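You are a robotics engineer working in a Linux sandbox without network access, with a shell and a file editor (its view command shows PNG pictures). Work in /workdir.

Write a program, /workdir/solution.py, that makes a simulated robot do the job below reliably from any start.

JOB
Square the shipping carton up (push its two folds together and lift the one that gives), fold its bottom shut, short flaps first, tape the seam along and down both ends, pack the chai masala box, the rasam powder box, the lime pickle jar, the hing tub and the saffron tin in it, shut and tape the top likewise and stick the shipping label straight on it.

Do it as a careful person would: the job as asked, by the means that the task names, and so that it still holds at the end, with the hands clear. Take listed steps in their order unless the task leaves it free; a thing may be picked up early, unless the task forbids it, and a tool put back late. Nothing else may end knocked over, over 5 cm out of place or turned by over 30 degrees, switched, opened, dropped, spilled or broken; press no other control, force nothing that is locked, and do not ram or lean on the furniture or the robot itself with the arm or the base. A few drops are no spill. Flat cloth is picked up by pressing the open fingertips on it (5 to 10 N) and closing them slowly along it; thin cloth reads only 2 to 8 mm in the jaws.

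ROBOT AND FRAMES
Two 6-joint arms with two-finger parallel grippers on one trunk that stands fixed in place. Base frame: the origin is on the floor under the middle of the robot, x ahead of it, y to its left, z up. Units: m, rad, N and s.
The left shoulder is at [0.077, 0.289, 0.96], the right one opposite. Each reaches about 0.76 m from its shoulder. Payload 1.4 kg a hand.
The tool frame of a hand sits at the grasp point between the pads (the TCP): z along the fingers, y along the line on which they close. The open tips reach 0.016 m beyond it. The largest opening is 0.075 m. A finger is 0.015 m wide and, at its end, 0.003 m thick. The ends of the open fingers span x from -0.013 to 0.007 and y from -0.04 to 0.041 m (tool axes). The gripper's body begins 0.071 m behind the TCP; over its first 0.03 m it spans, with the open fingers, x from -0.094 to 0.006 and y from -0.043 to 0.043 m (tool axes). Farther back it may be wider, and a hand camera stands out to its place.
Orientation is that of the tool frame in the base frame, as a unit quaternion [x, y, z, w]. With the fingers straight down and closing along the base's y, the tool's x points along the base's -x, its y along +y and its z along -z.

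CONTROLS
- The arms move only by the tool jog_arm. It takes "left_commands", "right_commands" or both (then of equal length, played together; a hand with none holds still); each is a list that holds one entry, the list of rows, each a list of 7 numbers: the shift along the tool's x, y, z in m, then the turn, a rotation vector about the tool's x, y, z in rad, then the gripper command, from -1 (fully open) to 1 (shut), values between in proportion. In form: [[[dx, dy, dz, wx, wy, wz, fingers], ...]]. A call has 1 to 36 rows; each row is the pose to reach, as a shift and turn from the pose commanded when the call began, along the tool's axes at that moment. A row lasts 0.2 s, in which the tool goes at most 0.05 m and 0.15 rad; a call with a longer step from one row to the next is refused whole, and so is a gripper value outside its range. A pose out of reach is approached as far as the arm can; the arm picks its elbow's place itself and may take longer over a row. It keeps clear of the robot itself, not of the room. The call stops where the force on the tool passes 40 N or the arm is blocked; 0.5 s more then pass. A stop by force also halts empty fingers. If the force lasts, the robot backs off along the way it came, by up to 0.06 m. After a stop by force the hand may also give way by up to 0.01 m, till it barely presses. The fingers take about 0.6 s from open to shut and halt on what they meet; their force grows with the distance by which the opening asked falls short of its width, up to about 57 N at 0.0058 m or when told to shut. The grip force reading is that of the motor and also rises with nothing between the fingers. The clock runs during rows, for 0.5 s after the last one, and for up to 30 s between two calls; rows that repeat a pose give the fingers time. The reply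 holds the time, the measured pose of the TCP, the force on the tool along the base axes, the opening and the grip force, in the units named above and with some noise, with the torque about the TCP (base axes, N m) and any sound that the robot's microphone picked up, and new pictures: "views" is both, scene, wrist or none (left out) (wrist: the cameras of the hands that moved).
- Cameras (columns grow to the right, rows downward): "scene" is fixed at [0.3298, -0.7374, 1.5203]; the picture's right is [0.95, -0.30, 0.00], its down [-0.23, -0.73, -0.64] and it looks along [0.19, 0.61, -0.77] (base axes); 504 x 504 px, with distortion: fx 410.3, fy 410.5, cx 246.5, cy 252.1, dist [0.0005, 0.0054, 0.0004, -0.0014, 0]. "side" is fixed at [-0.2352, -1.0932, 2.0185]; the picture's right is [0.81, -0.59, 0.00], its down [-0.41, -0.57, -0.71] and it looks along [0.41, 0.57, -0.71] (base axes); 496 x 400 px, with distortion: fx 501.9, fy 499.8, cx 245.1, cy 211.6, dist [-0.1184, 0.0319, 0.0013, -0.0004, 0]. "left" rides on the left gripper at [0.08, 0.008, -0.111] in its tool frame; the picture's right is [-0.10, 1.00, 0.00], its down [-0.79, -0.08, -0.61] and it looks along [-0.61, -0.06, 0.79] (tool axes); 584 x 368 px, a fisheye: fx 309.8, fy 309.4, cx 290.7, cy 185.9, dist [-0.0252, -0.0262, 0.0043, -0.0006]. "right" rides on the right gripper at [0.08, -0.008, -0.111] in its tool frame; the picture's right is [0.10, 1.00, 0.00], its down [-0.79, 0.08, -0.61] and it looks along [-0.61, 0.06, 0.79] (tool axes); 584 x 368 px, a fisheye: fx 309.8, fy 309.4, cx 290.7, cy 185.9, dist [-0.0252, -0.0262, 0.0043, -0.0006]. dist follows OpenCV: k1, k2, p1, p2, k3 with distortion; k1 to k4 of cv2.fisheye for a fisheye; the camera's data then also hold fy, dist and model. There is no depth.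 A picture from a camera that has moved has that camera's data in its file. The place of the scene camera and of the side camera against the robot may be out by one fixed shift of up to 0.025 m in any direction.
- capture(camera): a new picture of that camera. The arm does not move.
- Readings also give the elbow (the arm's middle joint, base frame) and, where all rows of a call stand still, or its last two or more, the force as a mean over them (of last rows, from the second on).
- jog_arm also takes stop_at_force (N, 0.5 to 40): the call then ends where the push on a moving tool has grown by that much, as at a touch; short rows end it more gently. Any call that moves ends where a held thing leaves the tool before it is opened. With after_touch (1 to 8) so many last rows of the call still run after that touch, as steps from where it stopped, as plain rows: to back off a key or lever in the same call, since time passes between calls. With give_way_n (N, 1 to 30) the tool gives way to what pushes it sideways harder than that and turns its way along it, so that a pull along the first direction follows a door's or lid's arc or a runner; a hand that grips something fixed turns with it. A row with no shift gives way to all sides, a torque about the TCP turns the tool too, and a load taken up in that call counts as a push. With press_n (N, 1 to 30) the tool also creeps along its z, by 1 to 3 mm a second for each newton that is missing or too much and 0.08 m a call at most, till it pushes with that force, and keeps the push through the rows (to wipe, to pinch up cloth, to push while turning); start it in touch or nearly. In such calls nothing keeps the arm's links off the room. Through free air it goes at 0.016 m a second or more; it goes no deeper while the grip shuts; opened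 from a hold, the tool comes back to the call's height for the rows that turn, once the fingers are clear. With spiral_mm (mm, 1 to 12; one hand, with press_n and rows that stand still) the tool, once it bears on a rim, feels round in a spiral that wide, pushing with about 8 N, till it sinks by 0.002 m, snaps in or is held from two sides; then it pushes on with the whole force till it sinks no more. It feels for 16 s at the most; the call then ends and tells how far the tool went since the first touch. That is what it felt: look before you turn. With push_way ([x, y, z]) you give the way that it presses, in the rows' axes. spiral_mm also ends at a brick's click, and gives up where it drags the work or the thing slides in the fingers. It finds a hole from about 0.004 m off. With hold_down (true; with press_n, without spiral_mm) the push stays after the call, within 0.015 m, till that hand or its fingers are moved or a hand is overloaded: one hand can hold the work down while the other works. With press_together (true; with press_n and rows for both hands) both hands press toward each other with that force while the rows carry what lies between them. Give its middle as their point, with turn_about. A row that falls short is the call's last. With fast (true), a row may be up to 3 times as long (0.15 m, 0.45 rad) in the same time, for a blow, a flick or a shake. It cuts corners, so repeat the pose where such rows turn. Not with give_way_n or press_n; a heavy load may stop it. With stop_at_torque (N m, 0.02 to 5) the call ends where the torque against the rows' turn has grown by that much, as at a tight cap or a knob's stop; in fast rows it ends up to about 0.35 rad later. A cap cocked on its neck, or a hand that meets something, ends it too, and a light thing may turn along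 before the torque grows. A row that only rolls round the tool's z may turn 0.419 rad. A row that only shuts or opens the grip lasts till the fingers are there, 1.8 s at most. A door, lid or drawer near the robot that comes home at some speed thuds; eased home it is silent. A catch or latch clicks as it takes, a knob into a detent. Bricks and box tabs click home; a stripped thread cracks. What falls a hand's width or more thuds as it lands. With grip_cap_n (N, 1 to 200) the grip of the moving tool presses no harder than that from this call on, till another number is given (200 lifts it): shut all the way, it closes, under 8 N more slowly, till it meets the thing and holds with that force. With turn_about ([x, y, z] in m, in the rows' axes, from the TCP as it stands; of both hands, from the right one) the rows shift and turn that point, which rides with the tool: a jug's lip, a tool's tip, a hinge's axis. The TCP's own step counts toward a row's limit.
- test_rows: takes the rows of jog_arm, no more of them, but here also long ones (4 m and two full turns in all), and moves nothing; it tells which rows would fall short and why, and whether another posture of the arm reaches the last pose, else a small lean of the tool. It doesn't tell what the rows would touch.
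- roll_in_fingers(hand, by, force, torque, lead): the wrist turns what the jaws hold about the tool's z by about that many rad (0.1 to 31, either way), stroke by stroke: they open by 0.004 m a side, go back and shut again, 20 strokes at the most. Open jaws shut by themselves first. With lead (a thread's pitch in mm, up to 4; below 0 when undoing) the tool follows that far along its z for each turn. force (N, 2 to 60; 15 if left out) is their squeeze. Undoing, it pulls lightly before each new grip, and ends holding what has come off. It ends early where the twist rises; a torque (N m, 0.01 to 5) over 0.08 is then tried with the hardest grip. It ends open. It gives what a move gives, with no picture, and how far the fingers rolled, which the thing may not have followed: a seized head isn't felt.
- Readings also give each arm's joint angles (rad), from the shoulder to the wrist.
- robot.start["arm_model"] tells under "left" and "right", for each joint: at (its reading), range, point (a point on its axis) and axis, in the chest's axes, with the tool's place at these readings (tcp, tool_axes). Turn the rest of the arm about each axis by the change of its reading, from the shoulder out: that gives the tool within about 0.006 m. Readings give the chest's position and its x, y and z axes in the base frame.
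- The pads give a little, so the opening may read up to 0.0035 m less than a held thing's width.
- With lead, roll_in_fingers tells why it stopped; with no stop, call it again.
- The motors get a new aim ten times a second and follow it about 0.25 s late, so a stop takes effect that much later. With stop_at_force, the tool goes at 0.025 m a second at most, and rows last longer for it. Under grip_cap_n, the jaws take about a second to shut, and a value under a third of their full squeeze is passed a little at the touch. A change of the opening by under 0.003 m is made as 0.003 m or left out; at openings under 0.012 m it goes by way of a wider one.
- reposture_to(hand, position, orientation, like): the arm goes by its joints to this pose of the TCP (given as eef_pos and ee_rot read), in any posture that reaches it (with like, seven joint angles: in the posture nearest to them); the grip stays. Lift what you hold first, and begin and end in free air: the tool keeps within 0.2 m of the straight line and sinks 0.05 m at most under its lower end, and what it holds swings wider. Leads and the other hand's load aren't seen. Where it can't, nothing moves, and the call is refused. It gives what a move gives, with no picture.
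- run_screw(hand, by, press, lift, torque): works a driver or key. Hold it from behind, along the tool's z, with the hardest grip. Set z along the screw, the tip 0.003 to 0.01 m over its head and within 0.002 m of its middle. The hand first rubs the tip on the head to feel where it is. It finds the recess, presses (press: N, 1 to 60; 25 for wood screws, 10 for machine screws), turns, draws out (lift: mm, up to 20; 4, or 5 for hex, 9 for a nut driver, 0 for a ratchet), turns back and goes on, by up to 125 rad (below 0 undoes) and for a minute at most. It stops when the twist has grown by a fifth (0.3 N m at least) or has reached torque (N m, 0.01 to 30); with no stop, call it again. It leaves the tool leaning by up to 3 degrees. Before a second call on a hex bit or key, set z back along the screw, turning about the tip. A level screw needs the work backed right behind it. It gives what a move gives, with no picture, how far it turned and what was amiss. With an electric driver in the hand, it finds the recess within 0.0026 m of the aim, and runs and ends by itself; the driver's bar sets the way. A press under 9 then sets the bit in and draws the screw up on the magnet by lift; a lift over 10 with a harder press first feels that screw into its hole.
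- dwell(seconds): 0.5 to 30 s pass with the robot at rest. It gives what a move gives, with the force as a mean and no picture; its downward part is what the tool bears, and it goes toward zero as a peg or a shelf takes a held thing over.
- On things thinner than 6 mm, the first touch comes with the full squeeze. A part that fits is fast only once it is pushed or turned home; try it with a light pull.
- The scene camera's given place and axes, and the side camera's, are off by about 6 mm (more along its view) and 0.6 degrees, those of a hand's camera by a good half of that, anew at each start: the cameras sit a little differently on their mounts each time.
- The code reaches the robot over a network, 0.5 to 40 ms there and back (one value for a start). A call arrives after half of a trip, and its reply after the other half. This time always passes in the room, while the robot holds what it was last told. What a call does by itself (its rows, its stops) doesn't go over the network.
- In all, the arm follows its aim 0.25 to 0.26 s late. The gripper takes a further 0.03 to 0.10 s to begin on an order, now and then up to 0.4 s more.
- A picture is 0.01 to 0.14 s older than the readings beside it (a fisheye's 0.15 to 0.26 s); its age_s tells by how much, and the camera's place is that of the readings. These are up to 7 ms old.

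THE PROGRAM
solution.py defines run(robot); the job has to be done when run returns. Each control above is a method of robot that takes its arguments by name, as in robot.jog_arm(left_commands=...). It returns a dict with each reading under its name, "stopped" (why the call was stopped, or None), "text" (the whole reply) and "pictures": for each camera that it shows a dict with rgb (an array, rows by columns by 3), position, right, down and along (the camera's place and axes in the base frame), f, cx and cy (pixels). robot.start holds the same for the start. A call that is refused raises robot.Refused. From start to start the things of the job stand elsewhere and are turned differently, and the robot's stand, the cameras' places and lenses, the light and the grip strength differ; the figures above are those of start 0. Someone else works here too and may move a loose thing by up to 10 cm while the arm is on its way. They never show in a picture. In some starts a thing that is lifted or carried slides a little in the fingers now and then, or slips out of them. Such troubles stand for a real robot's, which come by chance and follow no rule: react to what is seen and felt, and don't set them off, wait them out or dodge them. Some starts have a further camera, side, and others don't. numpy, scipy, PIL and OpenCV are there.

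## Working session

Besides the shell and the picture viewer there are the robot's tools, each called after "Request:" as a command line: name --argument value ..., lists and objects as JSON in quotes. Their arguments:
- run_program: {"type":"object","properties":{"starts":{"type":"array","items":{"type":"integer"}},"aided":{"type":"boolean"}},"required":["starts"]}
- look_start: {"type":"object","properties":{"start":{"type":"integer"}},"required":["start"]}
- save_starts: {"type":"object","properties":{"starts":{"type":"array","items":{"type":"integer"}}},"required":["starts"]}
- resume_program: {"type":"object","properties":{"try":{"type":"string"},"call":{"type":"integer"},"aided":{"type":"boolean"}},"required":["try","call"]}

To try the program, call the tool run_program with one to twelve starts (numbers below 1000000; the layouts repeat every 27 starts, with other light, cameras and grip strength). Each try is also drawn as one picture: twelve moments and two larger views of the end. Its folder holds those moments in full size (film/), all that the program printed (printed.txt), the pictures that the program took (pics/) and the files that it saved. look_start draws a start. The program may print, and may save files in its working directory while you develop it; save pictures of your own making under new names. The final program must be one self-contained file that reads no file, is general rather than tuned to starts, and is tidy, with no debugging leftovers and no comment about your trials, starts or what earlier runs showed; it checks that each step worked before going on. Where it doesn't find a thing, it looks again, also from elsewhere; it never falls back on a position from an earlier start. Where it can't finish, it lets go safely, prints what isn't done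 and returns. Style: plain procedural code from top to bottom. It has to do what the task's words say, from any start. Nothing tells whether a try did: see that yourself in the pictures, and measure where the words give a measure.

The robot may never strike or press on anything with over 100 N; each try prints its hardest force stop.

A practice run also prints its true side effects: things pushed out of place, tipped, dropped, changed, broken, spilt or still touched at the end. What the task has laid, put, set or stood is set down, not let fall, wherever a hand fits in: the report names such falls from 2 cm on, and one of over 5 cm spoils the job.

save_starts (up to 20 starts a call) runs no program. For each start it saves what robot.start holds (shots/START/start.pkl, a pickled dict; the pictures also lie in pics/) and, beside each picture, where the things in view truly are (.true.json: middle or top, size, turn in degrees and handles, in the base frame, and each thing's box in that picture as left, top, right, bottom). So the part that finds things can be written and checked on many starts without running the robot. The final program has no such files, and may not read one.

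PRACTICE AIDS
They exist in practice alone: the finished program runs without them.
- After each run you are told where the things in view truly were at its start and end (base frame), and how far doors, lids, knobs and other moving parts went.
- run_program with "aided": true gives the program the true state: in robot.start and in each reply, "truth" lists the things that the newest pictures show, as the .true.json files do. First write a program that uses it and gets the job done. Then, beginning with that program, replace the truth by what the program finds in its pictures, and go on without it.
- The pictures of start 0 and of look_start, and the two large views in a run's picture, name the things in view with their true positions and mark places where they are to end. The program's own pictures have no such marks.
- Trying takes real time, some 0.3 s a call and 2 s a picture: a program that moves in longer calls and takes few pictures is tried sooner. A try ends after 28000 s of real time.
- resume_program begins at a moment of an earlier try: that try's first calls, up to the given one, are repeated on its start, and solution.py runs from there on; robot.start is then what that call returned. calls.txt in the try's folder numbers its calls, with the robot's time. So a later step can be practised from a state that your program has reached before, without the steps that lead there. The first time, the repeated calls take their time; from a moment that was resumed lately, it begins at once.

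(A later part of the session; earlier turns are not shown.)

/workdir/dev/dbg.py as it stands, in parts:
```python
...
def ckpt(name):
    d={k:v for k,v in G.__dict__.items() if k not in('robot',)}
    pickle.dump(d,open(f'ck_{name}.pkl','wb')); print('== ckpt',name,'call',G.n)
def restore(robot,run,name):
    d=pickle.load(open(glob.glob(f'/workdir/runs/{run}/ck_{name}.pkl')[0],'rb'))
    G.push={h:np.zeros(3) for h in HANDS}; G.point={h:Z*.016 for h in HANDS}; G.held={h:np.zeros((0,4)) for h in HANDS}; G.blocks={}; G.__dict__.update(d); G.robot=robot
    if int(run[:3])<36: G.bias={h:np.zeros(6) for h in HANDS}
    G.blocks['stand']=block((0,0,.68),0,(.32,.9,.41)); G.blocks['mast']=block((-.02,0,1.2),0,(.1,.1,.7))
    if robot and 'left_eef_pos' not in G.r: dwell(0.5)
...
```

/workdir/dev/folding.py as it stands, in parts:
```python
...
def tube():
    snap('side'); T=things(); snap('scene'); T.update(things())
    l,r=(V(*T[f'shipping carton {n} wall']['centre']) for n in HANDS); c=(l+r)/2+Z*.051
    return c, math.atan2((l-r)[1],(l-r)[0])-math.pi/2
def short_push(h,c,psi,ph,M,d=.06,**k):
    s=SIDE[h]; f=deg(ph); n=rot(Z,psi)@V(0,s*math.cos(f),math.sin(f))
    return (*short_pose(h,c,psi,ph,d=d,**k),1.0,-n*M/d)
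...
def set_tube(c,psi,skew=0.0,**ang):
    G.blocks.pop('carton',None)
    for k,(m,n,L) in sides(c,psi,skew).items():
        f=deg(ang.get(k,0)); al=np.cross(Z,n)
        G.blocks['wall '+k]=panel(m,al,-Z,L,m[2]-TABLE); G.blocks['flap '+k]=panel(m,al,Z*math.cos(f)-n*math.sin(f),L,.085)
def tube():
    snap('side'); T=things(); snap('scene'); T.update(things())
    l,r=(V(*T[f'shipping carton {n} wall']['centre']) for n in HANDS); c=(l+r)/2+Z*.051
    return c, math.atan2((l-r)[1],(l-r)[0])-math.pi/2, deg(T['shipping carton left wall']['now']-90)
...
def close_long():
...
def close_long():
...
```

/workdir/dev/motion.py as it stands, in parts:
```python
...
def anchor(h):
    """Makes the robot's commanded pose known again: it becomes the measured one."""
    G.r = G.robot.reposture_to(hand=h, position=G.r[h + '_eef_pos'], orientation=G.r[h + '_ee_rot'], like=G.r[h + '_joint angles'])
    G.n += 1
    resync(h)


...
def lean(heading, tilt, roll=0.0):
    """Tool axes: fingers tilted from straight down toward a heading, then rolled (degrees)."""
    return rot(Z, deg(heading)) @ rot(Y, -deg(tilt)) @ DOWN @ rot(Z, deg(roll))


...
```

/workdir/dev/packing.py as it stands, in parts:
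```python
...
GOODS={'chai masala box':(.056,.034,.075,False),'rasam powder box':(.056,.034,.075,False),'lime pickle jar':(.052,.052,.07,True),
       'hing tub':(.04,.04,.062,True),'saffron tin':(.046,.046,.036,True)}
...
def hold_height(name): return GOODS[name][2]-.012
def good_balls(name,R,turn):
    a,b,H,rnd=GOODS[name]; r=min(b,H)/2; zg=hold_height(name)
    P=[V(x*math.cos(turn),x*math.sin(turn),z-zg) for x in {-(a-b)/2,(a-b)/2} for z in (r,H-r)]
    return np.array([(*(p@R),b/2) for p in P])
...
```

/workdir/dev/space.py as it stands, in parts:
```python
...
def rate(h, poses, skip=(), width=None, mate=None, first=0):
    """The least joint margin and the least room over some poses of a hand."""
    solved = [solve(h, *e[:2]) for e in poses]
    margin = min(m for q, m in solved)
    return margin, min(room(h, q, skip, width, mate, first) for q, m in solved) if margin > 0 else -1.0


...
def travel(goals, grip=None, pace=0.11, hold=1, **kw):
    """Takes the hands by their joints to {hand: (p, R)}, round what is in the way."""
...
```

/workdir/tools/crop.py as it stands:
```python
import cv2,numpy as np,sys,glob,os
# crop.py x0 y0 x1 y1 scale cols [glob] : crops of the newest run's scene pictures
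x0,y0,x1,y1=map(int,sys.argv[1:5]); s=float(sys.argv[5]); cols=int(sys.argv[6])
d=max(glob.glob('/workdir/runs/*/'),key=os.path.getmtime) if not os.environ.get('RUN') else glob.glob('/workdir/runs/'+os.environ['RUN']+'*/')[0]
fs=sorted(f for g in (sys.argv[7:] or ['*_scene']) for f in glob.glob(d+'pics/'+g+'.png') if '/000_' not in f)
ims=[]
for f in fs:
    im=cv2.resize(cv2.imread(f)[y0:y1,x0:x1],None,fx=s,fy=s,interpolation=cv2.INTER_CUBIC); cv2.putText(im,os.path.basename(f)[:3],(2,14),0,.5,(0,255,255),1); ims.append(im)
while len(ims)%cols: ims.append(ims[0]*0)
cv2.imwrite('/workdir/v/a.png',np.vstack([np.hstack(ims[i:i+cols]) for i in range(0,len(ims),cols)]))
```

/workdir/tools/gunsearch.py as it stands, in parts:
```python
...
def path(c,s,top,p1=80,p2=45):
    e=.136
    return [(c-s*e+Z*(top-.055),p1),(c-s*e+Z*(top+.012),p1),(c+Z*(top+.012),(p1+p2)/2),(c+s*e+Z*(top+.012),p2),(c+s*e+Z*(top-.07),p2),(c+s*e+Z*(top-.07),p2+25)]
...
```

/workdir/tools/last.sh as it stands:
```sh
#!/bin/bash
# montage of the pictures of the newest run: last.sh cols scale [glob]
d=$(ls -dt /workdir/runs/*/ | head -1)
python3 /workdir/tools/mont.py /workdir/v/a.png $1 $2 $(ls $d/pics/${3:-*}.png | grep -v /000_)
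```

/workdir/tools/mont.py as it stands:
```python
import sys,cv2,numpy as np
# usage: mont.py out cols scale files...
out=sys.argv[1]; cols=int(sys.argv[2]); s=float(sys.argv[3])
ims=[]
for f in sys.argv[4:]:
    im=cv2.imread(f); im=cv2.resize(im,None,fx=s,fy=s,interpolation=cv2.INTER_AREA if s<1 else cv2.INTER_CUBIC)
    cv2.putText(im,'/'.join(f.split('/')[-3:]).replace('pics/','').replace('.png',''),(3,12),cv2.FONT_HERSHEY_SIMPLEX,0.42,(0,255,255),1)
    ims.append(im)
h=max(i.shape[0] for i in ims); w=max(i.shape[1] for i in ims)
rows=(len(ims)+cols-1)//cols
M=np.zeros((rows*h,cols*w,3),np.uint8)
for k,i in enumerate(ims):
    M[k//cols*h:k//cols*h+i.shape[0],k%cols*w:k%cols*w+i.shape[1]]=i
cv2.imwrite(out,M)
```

```bash
cd /workdir; cat > tools/s1.py <<'EOF'
import sys; sys.path.insert(0, '/workdir/dev')
from packing import *
restore(None,'067_start5','up'); c,psi=G.box; c=c+Z*.051
for n in ('chai','rasam','jar','hing','saf'): G.blocks.pop(n)
set_tube(c,psi)
A=rot(Z,psi)
for name in ('hing tub','saffron tin','lime pickle jar'):
  for u in (-.088,-.06,-.035,-.01,.02,.05,.085):
    best=[]
    for hd in (-100,-90,-80,-70,-60):
      for t in range(0,56,5):
        R=lean(hd+math.degrees(psi),t); G.held['left']=good_balls(name,R,0)
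        P=V(c[0],c[1],TABLE+.008+hold_height(name))+A@V(0,u,0)
        m,r=rate('left',[(P,R)],('table',),GOODS[name][0]+.012)
        if m>.1: best.append((round(r,3),hd,t,round(m,2)))
    print(name,u,sorted(best,reverse=True)[:3])
EOF
python tools/s1.py
```

```text
hing tub -0.088 [(np.float64(0.01), -90, 55, 0.93), (np.float64(0.01), -90, 50, 0.8), (np.float64(0.01), -90, 45, 0.62)]
hing tub -0.06 [(np.float64(0.021), -80, 40, 0.79), (np.float64(0.021), -90, 35, 0.45), (np.float64(0.021), -100, 40, 0.5)]
hing tub -0.035 [(np.float64(0.016), -70, 25, 0.32), (np.float64(0.01), -70, 30, 0.65), (np.float64(0.01), -80, 25, 0.22)]
hing tub -0.01 [(np.float64(0.004), -60, 20, 0.34), (np.float64(-0.0), -60, 25, 0.67), (np.float64(-0.003), -70, 20, 0.31)]
hing tub 0.02 [(np.float64(-0.003), -70, 35, 1.2), (np.float64(-0.003), -80, 20, 0.65), (np.float64(-0.003), -90, 30, np.float64(0.94))]
hing tub 0.05 [(np.float64(0.005), -90, 30, np.float64(1.01)), (np.float64(0.004), -80, 30, np.float64(1.09)), (np.float64(0.004), -100, 30, np.float64(0.9))]
hing tub 0.085 [(np.float64(0.005), -90, 0, np.float64(0.22)), (np.float64(0.004), -80, 0, np.float64(0.16)), (np.float64(0.004), -100, 0, np.float64(0.27))]
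saffron tin -0.088 [(np.float64(0.007), -90, 55, np.float64(0.93)), (np.float64(0.007), -90, 50, 0.81), (np.float64(0.007), -90, 45, 0.64)]
saffron tin -0.06 [(np.float64(0.021), -80, 40, 0.82), (np.float64(0.021), -90, 35, 0.49), (np.float64(0.019), -80, 45, 0.97)]
saffron tin -0.035 [(np.float64(0.016), -70, 25, 0.39), (np.float64(0.01), -70, 30, 0.69), (np.float64(0.01), -80, 25, 0.32)]
saffron tin -0.01 [(np.float64(0.004), -60, 20, 0.41), (np.float64(-0.0), -60, 25, 0.71), (np.float64(-0.003), -70, 20, 0.39)]
saffron tin 0.02 [(np.float64(-0.003), -70, 35, np.float64(1.17)), (np.float64(-0.003), -80, 20, 0.69), (np.float64(-0.003), -90, 30, 0.97)]
saffron tin 0.05 [(np.float64(0.001), -90, 15, np.float64(0.66)), (np.float64(0.0), -80, 15, np.float64(0.69)), (np.float64(0.0), -100, 15, np.float64(0.61))]
saffron tin 0.085 [(np.float64(0.003), -80, 0, np.float64(0.26)), (np.float64(0.003), -90, 0, np.float64(0.31)), (np.float64(0.003), -100, 0, np.float64(0.35))]
lime pickle jar -0.088 [(np.float64(0.004), -80, 55, 1.04), (np.float64(0.004), -80, 50, 0.9), (np.float64(0.004), -80, 45, 0.74)]
lime pickle jar -0.06 [(np.float64(0.021), -80, 40, 0.78), (np.float64(0.021), -90, 35, 0.43), (np.float64(0.021), -100, 40, 0.49)]
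lime pickle jar -0.035 [(np.float64(0.016), -70, 25, 0.29), (np.float64(0.01), -70, 30, 0.64), (np.float64(0.01), -80, 25, 0.17)]
lime pickle jar -0.01 [(np.float64(0.004), -60, 20, 0.31), (np.float64(-0.0), -60, 25, 0.65), (np.float64(-0.003), -70, 20, 0.27)]
lime pickle jar 0.02 [(np.float64(-0.003), -70, 35, 1.19), (np.float64(-0.003), -80, 20, 0.63), (np.float64(-0.003), -90, 30, np.float64(0.92))]
lime pickle jar 0.05 [(np.float64(0.005), -90, 30, np.float64(0.98)), (np.float64(0.004), -80, 30, np.float64(1.07)), (np.float64(0.004), -100, 30, np.float64(0.87))]
lime pickle jar 0.085 [(np.float64(0.007), -80, 10, np.float64(0.55)), (np.float64(0.007), -80, 5, np.float64(0.38)), (np.float64(0.007), -80, 0, np.float64(0.12))]
```

```bash
cd /workdir; cp runs/068_start5/solution.py solution.py; python - <<'EOF'
s=open('/workdir/solution.py').read()
s=s.replace("    for n in ('chai'","    if robot: anchor('left'); anchor('right')\n    for n in ('chai'")
s=s.replace("('lime pickle jar',0,-.03,-80,32)","('lime pickle jar',0,-.033,-72,30)")
open('/workdir/solution.py','w').write(s)
EOF
python solution.py | tail -30
```

```text
hing tub [[  0.023   0.     50.      0.04    0.476   0.008]
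 [  0.02    0.     55.      0.04    0.681   0.005]
 [  0.018 -15.     45.      0.04    0.371   0.003]]
[[0.285, 0.045], [0.661, 0.025], [0.743, 0.019], [0.601, 0.004], [0.615, 0.004]]
saffron tin [[ 0.025 60.    50.     0.046  0.749  0.01 ]
 [ 0.025 45.    50.     0.046  0.8    0.01 ]
 [ 0.025 30.    50.     0.046  0.674  0.01 ]]
[[0.375, 0.041], [0.678, 0.025], [0.801, -0.002], [0.821, -0.001], [0.827, -0.008]]
lime pickle jar [[ 0.035 60.    30.     0.052  0.477  0.025]
 [ 0.035 60.    25.     0.052  0.378  0.037]
 [ 0.035 45.    30.     0.052  0.714  0.022]]
[[0.347, 0.067], [0.302, 0.032], [0.505, 0.007], [0.622, 0.004], [0.647, 0.004]]
chai masala box [[  0.035 -68.     18.      0.034   0.69    0.033]
 [  0.035 -68.     13.      0.034   0.605   0.031]
 [  0.035 -68.      8.      0.034   0.517   0.029]]
[[0.289, 0.051], [0.199, 0.02], [0.15, 0.012], [0.287, 0.006], [0.335, 0.006]]
rasam powder box [[  0.035 262.     18.      0.034   0.809   0.047]
 [  0.035 262.     13.      0.034   0.776   0.047]
 [  0.035 262.      8.      0.034   0.739   0.047]]
[[0.278, 0.043], [0.225, 0.017], [0.376, 0.01], [0.567, 0.006], [0.604, 0.006]]
```

Request:
resume_program --try "067_start5" --call 181 --aided true

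```text
start 5: the program ran to its end; ended at 590 s after 87 calls; force stops 0; side effects: none; picture: runs/070_start5/film.png
truly, at the start (base frame, m): shipping carton middle [0.478, -0.105, 0.742], turned -90.0 degrees; chai masala box middle [0.479, 0.19, 0.777], turned -68.0 degrees; shipping carton inside top [0.433, -0.105, 0.828], turned -90.0 degrees; rasam powder box middle [0.333, 0.112, 0.777], turned 81.0 degrees; lime pickle jar middle [0.588, 0.282, 0.775], turned -138.0 degrees; hing tub middle [0.658, 0.027, 0.771], turned -71.0 degrees; saffron tin middle [0.469, 0.352, 0.758], turned 96.0 degrees; shipping label middle [0.603, 0.14, 0.815], turned -90.0 degrees; shipping carton left bottom flap middle [0.388, -0.07, 0.749], turned to 0.0 degrees (shut 90.0, open 0.0); shipping carton front bottom flap middle [0.384, -0.105, 0.742], turned to 0.0 degrees (shut 90.0, open 0.0); shipping carton left wall middle [0.478, -0.07, 0.749], turned to 2.0 degrees (shut 90.0, open 0.0); shipping carton back bottom flap middle [0.384, -0.275, 0.752], turned to 0.0 degrees (shut 90.0, open 0.0); shipping carton right bottom flap middle [0.388, -0.31, 0.745], turned to -0.0 degrees (shut 90.0, open 0.0); shipping carton back wall middle [0.478, -0.275, 0.752], turned to 178.0 degrees (shut 90.0, open 0.0); label feeder middle [0.629, 0.14, 0.777], turned -90.0 degrees; shipping carton left top flap middle [0.568, -0.07, 0.749], turned to 0.0 degrees (shut 90.0, open 0.0)
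truly, at the end (base frame, m): shipping carton middle [0.493, -0.122, 0.792], turned -87.0 degrees; chai masala box middle [0.434, -0.043, 0.785], turned -98.0 degrees; rasam powder box middle [0.371, -0.04, 0.785], turned 105.0 degrees; lime pickle jar middle [0.407, -0.158, 0.782], turned 99.0 degrees; hing tub middle [0.447, -0.221, 0.778], turned -149.0 degrees; saffron tin middle [0.386, -0.223, 0.765], turned -57.0 degrees; shipping label middle [0.603, 0.14, 0.815], turned -90.0 degrees; shipping carton right top flap middle [0.412, -0.25, 0.882], turned to -1.4 degrees (shut 90.0, open 0.0); shipping carton left top flap middle [0.4, -0.005, 0.882], turned to -1.4 degrees (shut 90.0, open 0.0); shipping carton right wall middle [0.412, -0.249, 0.792], turned to 89.5 degrees (shut 90.0, open 0.0); shipping carton left wall middle [0.4, -0.006, 0.792], turned to 89.5 degrees (shut 90.0, open 0.0); shipping carton back top flap middle [0.319, -0.132, 0.886], turned to -0.2 degrees (shut 90.0, open 0.0); red tape gun middle [0.53, -0.56, 0.769], turned 39.0 degrees; shipping carton right bottom flap middle [0.41, -0.206, 0.745], turned to 89.7 degrees (shut 90.0, open 0.0); shipping carton back wall middle [0.319, -0.132, 0.792], turned to 90.5 degrees (shut 90.0, open 0.0); shipping carton left bottom flap middle [0.402, -0.049, 0.745], turned to 89.7 degrees (shut 90.0, open 0.0)
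truly, parts that move: shipping carton left bottom flap turns from 90 (shut) to 0 (open) degrees: 0 at the start, 0 to 89.8 on the way, 89.7 at the end; shipping carton front bottom flap turns from 90 (shut) to 0 (open) degrees: 0 at the start, 0 to 90.1 on the way, 90 at the end; shipping carton left wall turns from 90 (shut) to 0 (open) degrees: 2 at the start, 2 to 89.5 on the way, 89.5 at the end; shipping carton back bottom flap turns from 90 (shut) to 0 (open) degrees: 0 at the start, 0 to 90 on the way, 90 at the end; shipping carton right bottom flap turns from 90 (shut) to 0 (open) degrees: -0 at the start, -0 to 89.8 on the way, 89.7 at the end; shipping carton back wall turns from 90 (shut) to 0 (open) degrees: 178 at the start, 90.5 to 178 on the way, 90.5 at the end; shipping carton left top flap turns from 90 (shut) to 0 (open) degrees: 0 at the start, -1.7 to 0 on the way, -1.4 at the end; shipping carton right top flap turns from 90 (shut) to 0 (open) degrees: 0.5 at the start, -1.4 to 0.5 on the way, -1.4 at the end
 [0.587 0.285 0.828] err [-1.  3. -0.] rot [ 0.4  0.1 -0.4] F [-0.3, 0.6, -4.4] w 0.0516 23.0
[[0.347, 0.067], [0.302, 0.032], [0.505, 0.007], [0.622, 0.004], [0.647, 0.004]]
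[232 524s] low l p [ 0.409 -0.16   0.818] err [-1. -1. -0.] rot [-0.5 -0.2 -0.6] F [-7.3, 9.6, 0.1] w 0.0516 22.5
[233 525s] down l p [ 0.409 -0.162  0.817] err [-1. -3. 13.] rot [-1.  -0.4 -0.7] F [0.4, 0.4, 7.8] w 0.0516 22.2
[235 530s] lime pickle jar back B=90 back T=-0 back wall=90 front T=1 left T=-0 left wall=90 right B=90 right T=-1 right wall=90 carton:[0.493, -0.123, 0.792] yaw -87.0 tilt 90 le jar:[0.407, -0.158, 0.782] yaw 99.0 tilt 7
chai masala box [[  0.035 -68.     18.      0.034   0.69    0.033]
 [  0.035 -68.     13.      0.034   0.605   0.031]
 [  0.035 -68.      8.      0.034   0.517   0.029]]
[242 541s] grip l p [0.476 0.191 0.806] err [-3.  1.  3.] rot [0.2 0.2 0.5] F [5.4, -1.0, 0.3] w 0.0332 21.2
[243 542s] lift l p [0.48  0.188 0.835] err [ 1. -2.  2.] rot [-0.1 -0.9  0.4] F [-0.2, 0.1, -3.5] w 0.0332 21.6
[[0.289, 0.051], [0.199, 0.02], [0.15, 0.012], [0.287, 0.006], [0.335, 0.006]]
[248 553s] low l p [ 0.433 -0.046  0.821] err [ 0. -0. -2.] rot [-0.1  0.1 -0.1] F [-8.1, 6.9, -1.0] w 0.0332 20.9
[249 554s] down l p [ 0.435 -0.047  0.82 ] err [ 2. -1. 11.] rot [-0.7 -0.6 -0.1] F [5.3, -4.5, 10.9] w 0.0332 21.3
[251 559s] chai masala box back B=90 back T=-0 back wall=90 front B=90 front T=1 left B=90 left T=-1 left wall=90 right T=-1 carton:[0.493, -0.123, 0.792] yaw -87.0 tilt 90 la box:[0.434, -0.043, 0.785] yaw -98.0 tilt 0
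rasam powder box [[  0.035 262.     18.      0.034   0.809   0.047]
 [  0.035 262.     13.      0.034   0.776   0.047]
 [  0.035 262.      8.      0.034   0.739   0.047]]
[256 568s] grip l p [0.321 0.136 0.804] err [-1. -1.  1.] rot [-0.4  0.5  0.4] F [3.8, -2.6, 0.1] w 0.0332 21.5
[257 569s] lift l p [0.324 0.134 0.833] err [ 2. -3.  0.] rot [-0.9 -0.1  0.3] F [-0.2, 0.4, -3.1] w 0.0332 22.5
[[0.278, 0.043], [0.225, 0.017], [0.376, 0.01], [0.567, 0.006], [0.604, 0.006]]
[263 580s] low l p [ 0.375 -0.051  0.82 ] err [ 2. -1. -3.] rot [-0.6 -0.7  0.3] F [-2.6, 4.2, 0.1] w 0.0332 22.0
[264 582s] down l p [ 0.375 -0.051  0.82 ] err [ 2. -1. 11.] rot [-0.7 -0.6  0.4] F [-0.1, 2.0, 6.2] w 0.0332 22.0
[266 586s] rasam powder box back B=90 back T=-0 back wall=90 front T=1 left B=90 left T=-1 left wall=90 right T=-1 right wall=90 carton:[0.493, -0.122, 0.792] yaw -87.0 tilt 90 er box:[0.371, -0.04, 0.785] yaw 105.0 tilt 0
== ckpt packed call 268
```

```bash
cd /workdir; tools/last.sh 3 1; grep -v '^\[\[' runs/070_start5/printed.txt | head -30
```

```text
hing tub [[  0.023   0.     50.      0.04    0.476   0.008]
 [  0.02    0.     55.      0.04    0.681   0.005]
 [  0.018 -15.     45.      0.04    0.371   0.003]]
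[191 442s] grip l p [0.657 0.026 0.789] err [-1. -1. -1.] rot [-0.4  0.7  0.1] F [-4.3, 3.6, 2.8] w 0.0392 23.7
[192 443s] lift l p [0.661 0.025 0.827] err [ 3. -2.  7.] rot [-1.4 -0.8  0. ] F [-0.4, 0.3, -3.7] w 0.0392 23.2
[198 455s] low l p [ 0.442 -0.212  0.811] err [-1. -0.  1.] rot [-0.1  0.4  0.4] F [-7.4, 8.6, -0.1] w 0.0392 22.8
[199 456s] down l p [ 0.444 -0.216  0.802] err [ 2. -4.  6.] rot [-1.1 -0.4  0.4] F [1.7, -0.6, 2.6] w 0.0392 22.9
[201 461s] hing tub back T=0 back wall=90 front B=90 front T=1 left T=-0 right B=90 right T=-1 right wall=90 carton:[0.494, -0.121, 0.792] yaw -86.0 tilt 90 ng tub:[0.445, -0.219, 0.778] yaw -147.0 tilt 0
saffron tin [[ 0.025 60.    50.     0.046  0.749  0.01 ]
 [ 0.025 45.    50.     0.046  0.8    0.01 ]
 [ 0.025 30.    50.     0.046  0.674  0.01 ]]
[208 474s] grip l p [0.466 0.353 0.765] err [-3.  1.  1.] rot [ 0.5  0.8 -0.2] F [3.2, -1.0, 0.0] w 0.0451 22.1
[209 476s] lift l p [0.475 0.354 0.8  ] err [6. 2. 6.] rot [ 0.7 -1.3  0.1] F [-0.7, -0.4, -2.3] w 0.0451 21.5
[215 490s] low l p [ 0.387 -0.214  0.786] err [ 1. -0.  2.] rot [-0.1 -0.1 -0.5] F [-5.8, 6.6, 1.5] w 0.0451 21.8
[216 491s] down l p [ 0.39  -0.22   0.781] err [ 4. -7. 11.] rot [-2.2 -1.3 -0.7] F [0.7, -1.1, 3.3] w 0.0451 21.5
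[218 495s] saffron tin back B=90 back T=-0 back wall=90 front T=1 left T=-0 right B=90 right T=-1 right wall=90 carton:[0.493, -0.122, 0.792] yaw -87.0 tilt 90 on tin:[0.386, -0.223, 0.765] yaw -57.0 tilt 0
lime pickle jar [[ 0.035 60.    30.     0.052  0.477  0.025]
 [ 0.035 60.    25.     0.052  0.378  0.037]
 [ 0.035 45.    30.     0.052  0.714  0.022]]
[225 510s] grip l p [0.586 0.284 0.803] err [-2.  2.  5.] rot [ 0.4 -0.1 -0.3] F [5.3, -1.2, 0.2] w 0.0516 22.3
[226 511s] lift l p [0.587 0.285 0.828] err [-1.  3. -0.] rot [ 0.4  0.1 -0.4] F [-0.3, 0.6, -4.4] w 0.0516 23.0
[232 524s] low l p [ 0.409 -0.16   0.818] err [-1. -1. -0.] rot [-0.5 -0.2 -0.6] F [-7.3, 9.6, 0.1] w 0.0516 22.5
[233 525s] down l p [ 0.409 -0.162  0.817] err [-1. -3. 13.] rot [-1.  -0.4 -0.7] F [0.4, 0.4, 7.8] w 0.0516 22.2
[235 530s] lime pickle jar back B=90 back T=-0 back wall=90 front T=1 left T=-0 left wall=90 right B=90 right T=-1 right wall=90 carton:[0.493, -0.123, 0.792] yaw -87.0 tilt 90 le jar:[0.407, -0.158, 0.782] yaw 99.0 tilt 7
chai masala box [[  0.035 -68.     18.      0.034   0.69    0.033]
 [  0.035 -68.     13.      0.034   0.605   0.031]
 [  0.035 -68.      8.      0.034   0.517   0.029]]
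[242 541s] grip l p [0.476 0.191 0.806] err [-3.  1.  3.] rot [0.2 0.2 0.5] F [5.4, -1.0, 0.3] w 0.0332 21.2
[243 542s] lift l p [0.48  0.188 0.835] err [ 1. -2.  2.] rot [-0.1 -0.9  0.4] F [-0.2, 0.1, -3.5] w 0.0332 21.6
[248 553s] low l p [ 0.433 -0.046  0.821] err [ 0. -0. -2.] rot [-0.1  0.1 -0.1] F [-8.1, 6.9, -1.0] w 0.0332 20.9
```

View /workdir/v/a.png

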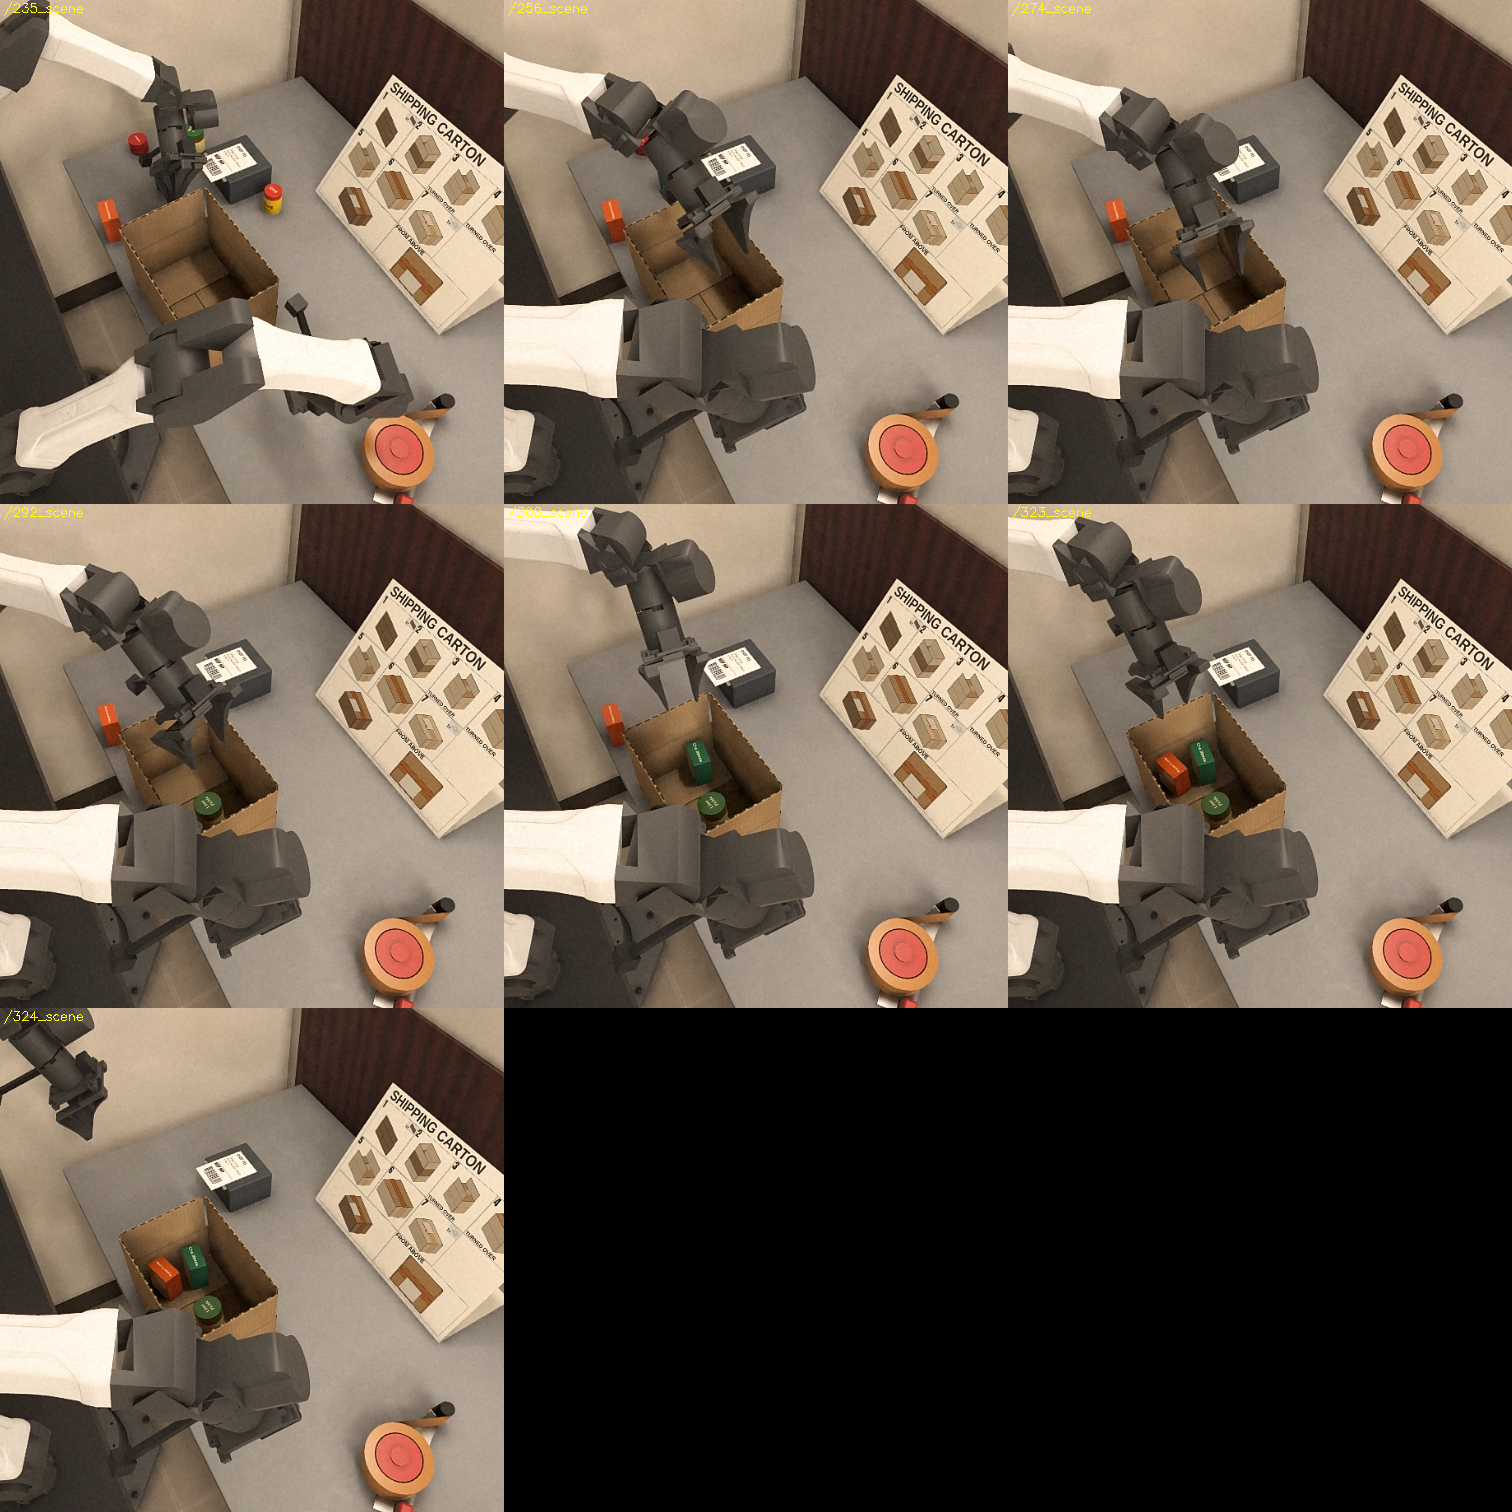

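```bash
cd /workdir; cat > solution.py <<'EOF'
import sys; sys.path.insert(0, '/workdir/dev')
from packing import *
def fold_top():
    c,psi,sk=tube(); print(c,psi,sk); set_tube(c,psi,0)
    def at(ph,M=.2,**k):
        s={h:short_push(h,c,psi,ph,M,a=42,pitch=-22,**k) for h in HANDS}
        p,R,g,F=s['right']; s['right']=(*tip(p+R[:,2]*.016,rot(Z,psi)@rot(Y,-deg(4))@lean(90,42,180)),g,F); return s
    L=[at(0,0),at(5,.15),at(15,.25),at(30,.25),at(45,.2),at(60),at(75),at(90),at(100),at(80,.05),at(60,0),at(45,0,out=.02)]
    for h in HANDS: print(h,[np.round(rate(h,[s[h]],first=22),2).tolist() for s in [at(0,0,out=.04)]+L])
    travel(at(0,0,out=.04),grip=1.0)
    do(sw(L[:4]),'30'); do(sw(L[4:]),'free')
def run(robot):
    restore(robot,'070_start5','packed')
    for n in GOODS: G.blocks.pop(n)
    fold_top(); ckpt('tshort')
    close_long(); ckpt('tshut')
EOF
```

```text
(no output)
```

Request:
resume_program --try "070_start5" --call 268 --aided true

```text
start 5: the program ran to its end; ended at 657 s after 33 calls; force stops 0; side effects: order carton back top is still touched; order carton front top is still touched; picture: runs/071_start5/film.png
truly, at the start (base frame, m): shipping carton middle [0.478, -0.105, 0.742], turned -90.0 degrees; chai masala box middle [0.479, 0.19, 0.777], turned -68.0 degrees; shipping carton inside top [0.433, -0.105, 0.828], turned -90.0 degrees; rasam powder box middle [0.333, 0.112, 0.777], turned 81.0 degrees; lime pickle jar middle [0.588, 0.282, 0.775], turned -138.0 degrees; hing tub middle [0.658, 0.027, 0.771], turned -71.0 degrees; saffron tin middle [0.469, 0.352, 0.758], turned 96.0 degrees; shipping label middle [0.603, 0.14, 0.815], turned -90.0 degrees; shipping carton left bottom flap middle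 [0.388, -0.07, 0.749], turned to 0.0 degrees (shut 90.0, open 0.0); shipping carton front bottom flap middle [0.384, -0.105, 0.742], turned to 0.0 degrees (shut 90.0, open 0.0); shipping carton left wall middle [0.478, -0.07, 0.749], turned to 2.0 degrees (shut 90.0, open 0.0); shipping carton back bottom flap middle [0.384, -0.275, 0.752], turned to 0.0 degrees (shut 90.0, open 0.0); shipping carton right bottom flap middle [0.388, -0.31, 0.745], turned to -0.0 degrees (shut 90.0, open 0.0); shipping carton back wall middle [0.478, -0.275, 0.752], turned to 178.0 degrees (shut 90.0, open 0.0); label feeder middle [0.629, 0.14, 0.777], turned -90.0 degrees; shipping carton left top flap middle [0.568, -0.07, 0.749], turned to 0.0 degrees (shut 90.0, open 0.0)
truly, at the end (base frame, m): shipping carton middle [0.482, -0.108, 0.792], turned -85.0 degrees; chai masala box middle [0.419, -0.027, 0.785], turned -96.0 degrees; rasam powder box middle [0.352, -0.031, 0.785], turned 104.0 degrees; hing tub middle [0.44, -0.21, 0.778], turned -147.0 degrees; shipping label middle [0.603, 0.14, 0.815], turned -90.0 degrees; shipping carton left top flap middle [0.389, -0.038, 0.839], turned to 90.0 degrees (shut 90.0, open 0.0); shipping carton left wall middle [0.385, 0.005, 0.792], turned to 89.4 degrees (shut 90.0, open 0.0); shipping carton back top flap middle [0.352, -0.121, 0.843], turned to 90.3 degrees (shut 90.0, open 0.0); shipping carton front top flap middle [0.439, -0.112, 0.843], turned to 90.3 degrees (shut 90.0, open 0.0); shipping carton left bottom flap middle [0.389, -0.038, 0.745], turned to 89.7 degrees (shut 90.0, open 0.0); shipping carton back wall middle [0.309, -0.125, 0.792], turned to 90.6 degrees (shut 90.0, open 0.0); shipping carton right top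 flap middle [0.402, -0.195, 0.839], turned to 90.0 degrees (shut 90.0, open 0.0); shipping carton back bottom flap middle [0.352, -0.121, 0.742], turned to 90.0 degrees (shut 90.0, open 0.0); shipping carton front bottom flap middle [0.439, -0.112, 0.742], turned to 90.0 degrees (shut 90.0, open 0.0); shipping carton right wall middle [0.405, -0.238, 0.792], turned to 89.4 degrees (shut 90.0, open 0.0); label feeder middle [0.629, 0.14, 0.777], turned -90.0 degrees
truly, parts that move: shipping carton left bottom flap turns from 90 (shut) to 0 (open) degrees: 0 at the start, 0 to 89.8 on the way, 89.7 at the end; shipping carton front bottom flap turns from 90 (shut) to 0 (open) degrees: 0 at the start, 0 to 90.1 on the way, 90 at the end; shipping carton left wall turns from 90 (shut) to 0 (open) degrees: 2 at the start, 2 to 89.5 on the way, 89.4 at the end; shipping carton back bottom flap turns from 90 (shut) to 0 (open) degrees: 0 at the start, 0 to 90 on the way, 90 at the end; shipping carton right bottom flap turns from 90 (shut) to 0 (open) degrees: -0 at the start, -0 to 89.7 on the way, 89.7 at the end; shipping carton back wall turns from 90 (shut) to 0 (open) degrees: 178 at the start, 90.5 to 178 on the way, 90.6 at the end; shipping carton left top flap turns from 90 (shut) to 0 (open) degrees: 0 at the start, -1 to 90 on the way, 90 at the end; shipping carton right top flap turns from 90 (shut) to 0 (open) degrees: 0.5 at the start, -1.4 to 90 on the way, 90 at the end
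 wall=89 right T=90 right wall=89 carton:[0.488, -0.12, 0.792] yaw -87.0 tilt 90
[285 627s]  r p [ 0.435 -0.107  0.88 ] err [-5. -3. 15.] rot [-1.1  2.1 -0.2] F [-9.6, 0.2, 22.4] w 0.0 43.6
[ 0.4015 -0.1245  0.843 ] 0.045236607779167916 -0.010471975511965877
== ckpt far call 287
[289 634s] pinch l p [ 0.314 -0.021  0.901] err [ 2.  2. -1.] rot [-0.  -0.5  0.9] F [1.4, 0.1, 1.2] w 0.0027 59.1
[290 637s] bent back B=90 back T=50 back wall=91 front B=90 front T=90 left B=90 left T=90 left wall=89 right T=90 right wall=89 carton:[0.488, -0.12, 0.792] yaw -87.0 tilt 90
[290 637s]  l p [ 0.361 -0.02   0.879] err [ 4.  1. -2.] rot [-0.2 -3.   0.6] F [-2.7, 2.8, 4.2] w 0.0027 58.8
[291 640s] lifted back B=90 back T=51 back wall=91 front B=90 front T=52 left B=90 left T=88 left wall=89 right T=88 right wall=89 carton:[0.488, -0.12, 0.792] yaw -87.0 tilt 90
[291 640s]  r p [ 0.402 -0.107  0.94 ] err [ 0. -4. -4.] rot [-0.2  0.3 -0.4] F [4.5, -2.1, -0.2] w 0.0 43.8
[294 644s] bar back B=90 back T=71 back wall=91 front B=90 front T=71 left B=90 left T=89 left wall=89 right T=89 right wall=89 carton:[0.486, -0.116, 0.793] yaw -86.0 tilt 90
[294 644s]  r p [ 0.403 -0.102  0.91 ] err [ 1.  1. 17.] rot [-0.7  0.1 -0.5] F [-2.5, -1.3, 24.5] w 0.0 43.7
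[295 646s] left off back B=90 back T=90 back wall=91 front B=90 front T=90 left B=90 left T=90 left wall=89 right T=90 right wall=89 carton:[0.482, -0.108, 0.792] yaw -85.0 tilt 90
[295 646s]  l p [0.362 0.037 0.882] err [ 1. -2.  2.] rot [-0.1 -0.4  0.2] F [2.1, -1.5, -2.9] w 0.0135 0.0
[296 647s] down back B=90 back T=90 back wall=91 front B=90 front T=90 left B=90 left T=90 left wall=89 right T=90 right wall=89 carton:[0.482, -0.108, 0.792] yaw -85.0 tilt 90
[296 647s]  r p [ 0.4   -0.101  0.871] err [-0.  2.  8.] rot [-3.7  1.2 -0.5] F [-1.2, 0.5, 29.7] w 0.0 43.3
[ 0.395  -0.1165  0.843 ] 0.08211943387892878 -0.010471975511965877
[300 654s] hold back B=90 back T=90 back wall=91 front B=90 front T=90 left B=90 left T=90 left wall=89 right T=90 right wall=89 carton:[0.482, -0.108, 0.792] yaw -85.0 tilt 90
[300 654s]  l p [ 0.38  -0.019  0.854] err [-7.  0. -0.] rot [-0.4  1.2 -0.7] F [-0.6, -0.3, 19.1] w 0.0745 0.1
[301 657s] right off back B=90 back T=90 back wall=91 front B=90 front T=90 left B=90 left T=90 left wall=89 right T=90 right wall=89 carton:[0.482, -0.108, 0.792] yaw -85.0 tilt 90
[301 657s]  r p [ 0.399 -0.099  0.964] err [-1.  5.  0.] rot [-0.1  0.9 -0.2] F [0.1, 1.2, -2.4] w 0.0 43.2
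== ckpt tshut call 301
```

```bash
cd /workdir; sed -e 's/back B=90//; s/front B=90//; s/left B=90//; s/right B=90//; s/[a-z]* wall=[0-9]*//g' runs/071_start5/printed.txt | head -34; cp solution.py /tmp/s71.py; tools/crop.py 60 130 330 400 1.4 4
```

```text
[ 0.406  -0.1275  0.843 ] 0.04934263225296981 -0.008726646259971648
left [[0.9, 0.08], [1.0, 0.05], [1.02, 0.05], [1.05, 0.04], [1.09, 0.03], [1.11, 0.02], [1.13, 0.01], [1.13, -0.01], [1.12, -0.02], [1.11, -0.02], [1.13, -0.01], [1.13, 0.01], [1.1, 0.04]]
right [[0.3, 0.11], [0.42, 0.08], [0.44, 0.07], [0.47, 0.06], [0.53, 0.05], [0.6, 0.03], [0.68, 0.02], [0.74, 0.0], [0.73, -0.0], [0.72, -0.0], [0.73, 0.0], [0.68, 0.02], [0.51, 0.05]]
[272 597s] 30  back T=-0   front T=1  left T=30  right T=26  carton:[0.493, -0.122, 0.792] yaw -87.0 tilt 90
[272 597s]  l p [ 0.394 -0.021  0.903] err [-0.  2. -2.] rot [0.1 0.3 0.6] F [-3.9, 7.6, 1.8] w 0.0 41.7
[272 597s]  r p [ 0.408 -0.236  0.904] err [-2. -3. -1.] rot [-0.1  0.2 -0.2] F [3.1, -6.4, 1.7] w 0.0 44.0
[273 601s] free  back T=-0   front T=1  left T=47  right T=47  carton:[0.493, -0.122, 0.792] yaw -87.0 tilt 90
[273 601s]  l p [ 0.396 -0.023  0.912] err [ 2. -1.  1.] rot [-0.3 -0.5 -0. ] F [2.7, -4.0, 0.0] w 0.0 42.0
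[273 601s]  r p [ 0.412 -0.234  0.911] err [ 1. -0. -1.] rot [-0.1 -0.4 -0.3] F [0.8, 1.6, -3.2] w 0.0 43.5
== ckpt tshort call 273
[ 0.406 -0.127  0.843] 0.049140734416019995 -0.008726646259971648
[277 608s] pinch l p [ 0.489 -0.018  0.904] err [ 3. -0.  0.] rot [-0.3 -0.9 -0. ] F [-0.1, -1.2, 2.7] w 0.0027 59.0
[279 614s] bridge  back T=-0   front T=2  left T=84  right T=87  carton:[0.493, -0.126, 0.792] yaw -86.0 tilt 90
[279 614s]  r p [ 0.369 -0.051  0.87 ] err [-7. 13. 13.] rot [4.5 1.  2.3] F [0.4, 8.7, 6.0] w 0.0 44.1
[280 617s] bent  back T=-0   front T=44  left T=87  right T=89  carton:[0.491, -0.126, 0.793] yaw -85.0 tilt 90
[280 617s]  l p [ 0.446 -0.025  0.884] err [-1. -5. -5.] rot [0.4 2.4 1.4] F [4.6, -9.5, 3.7] w 0.0027 59.4
[281 619s] unbridge  back T=-0   front T=45  left T=87  right T=86  carton:[0.49, -0.124, 0.792] yaw -85.0 tilt 90
[281 619s]  r p [ 0.377 -0.09   0.953] err [-0.  2.  0.] rot [ 0.4 -0.4  0.2] F [0.3, 1.0, -2.7] w 0.0 43.5
[282 621s] 64  back T=-0   front T=64  left T=88  right T=88  carton:[0.486, -0.121, 0.792] yaw -86.0 tilt 90
[282 621s]  l p [ 0.43  -0.021  0.866] err [-2. -0. -4.] rot [-0.1  1.9  0.2] F [2.4, -2.5, 4.7] w 0.0027 59.2
[282 621s]  r p [ 0.434 -0.103  0.933] err [-1.  2. -0.] rot [-0.  -0.   0.2] F [-5.4, 1.9, 0.4] w 0.0 44.1
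[283 623s] bar  back T=-0   front T=67  left T=89  right T=88  carton:[0.486, -0.12, 0.792] yaw -86.0 tilt 90
[283 623s]  r p [ 0.435 -0.104  0.915] err [ 0.  1. 22.] rot [ 1.1 -0.5  0. ] F [-2.0, -1.9, 18.6] w 0.0 43.9
[284 625s] left off  back T=-0   front T=88  left T=90  right T=90  carton:[0.488, -0.12, 0.792] yaw -87.0 tilt 90
[284 625s]  l p [0.428 0.04  0.882] err [-0.  1.  0.] rot [-0.1 -0.6  0. ] F [1.6, -1.8, -4.9] w 0.013 0.0
[285 627s] far shut  back T=-0   front T=90  left T=90  right T=90  carton:[0.488, -0.12, 0.792] yaw -87.0 tilt 90
[285 627s]  r p [ 0.435 -0.107  0.88 ] err [-5. -3. 15.] rot [-1.1  2.1 -0.2] F [-9.6, 0.2, 22.4] w 0.0 43.6
[ 0.4015 -0.1245  0.843 ] 0.045236607779167916 -0.010471975511965877
== ckpt far call 287
[289 634s] pinch l p [ 0.314 -0.021  0.901] err [ 2.  2. -1.] rot [-0.  -0.5  0.9] F [1.4, 0.1, 1.2] w 0.0027 59.1
[290 637s] bent  back T=50   front T=90  left T=90  right T=90  carton:[0.488, -0.12, 0.792] yaw -87.0 tilt 90
[290 637s]  l p [ 0.361 -0.02   0.879] err [ 4.  1. -2.] rot [-0.2 -3.   0.6] F [-2.7, 2.8, 4.2] w 0.0027 58.8
[291 640s] lifted  back T=51   front T=52  left T=88  right T=88  carton:[0.488, -0.12, 0.792] yaw -87.0 tilt 90
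[291 640s]  r p [ 0.402 -0.107  0.94 ] err [ 0. -4. -4.] rot [-0.2  0.3 -0.4] F [4.5, -2.1, -0.2] w 0.0 43.8bash: tools/crop.py: Permission denied
```

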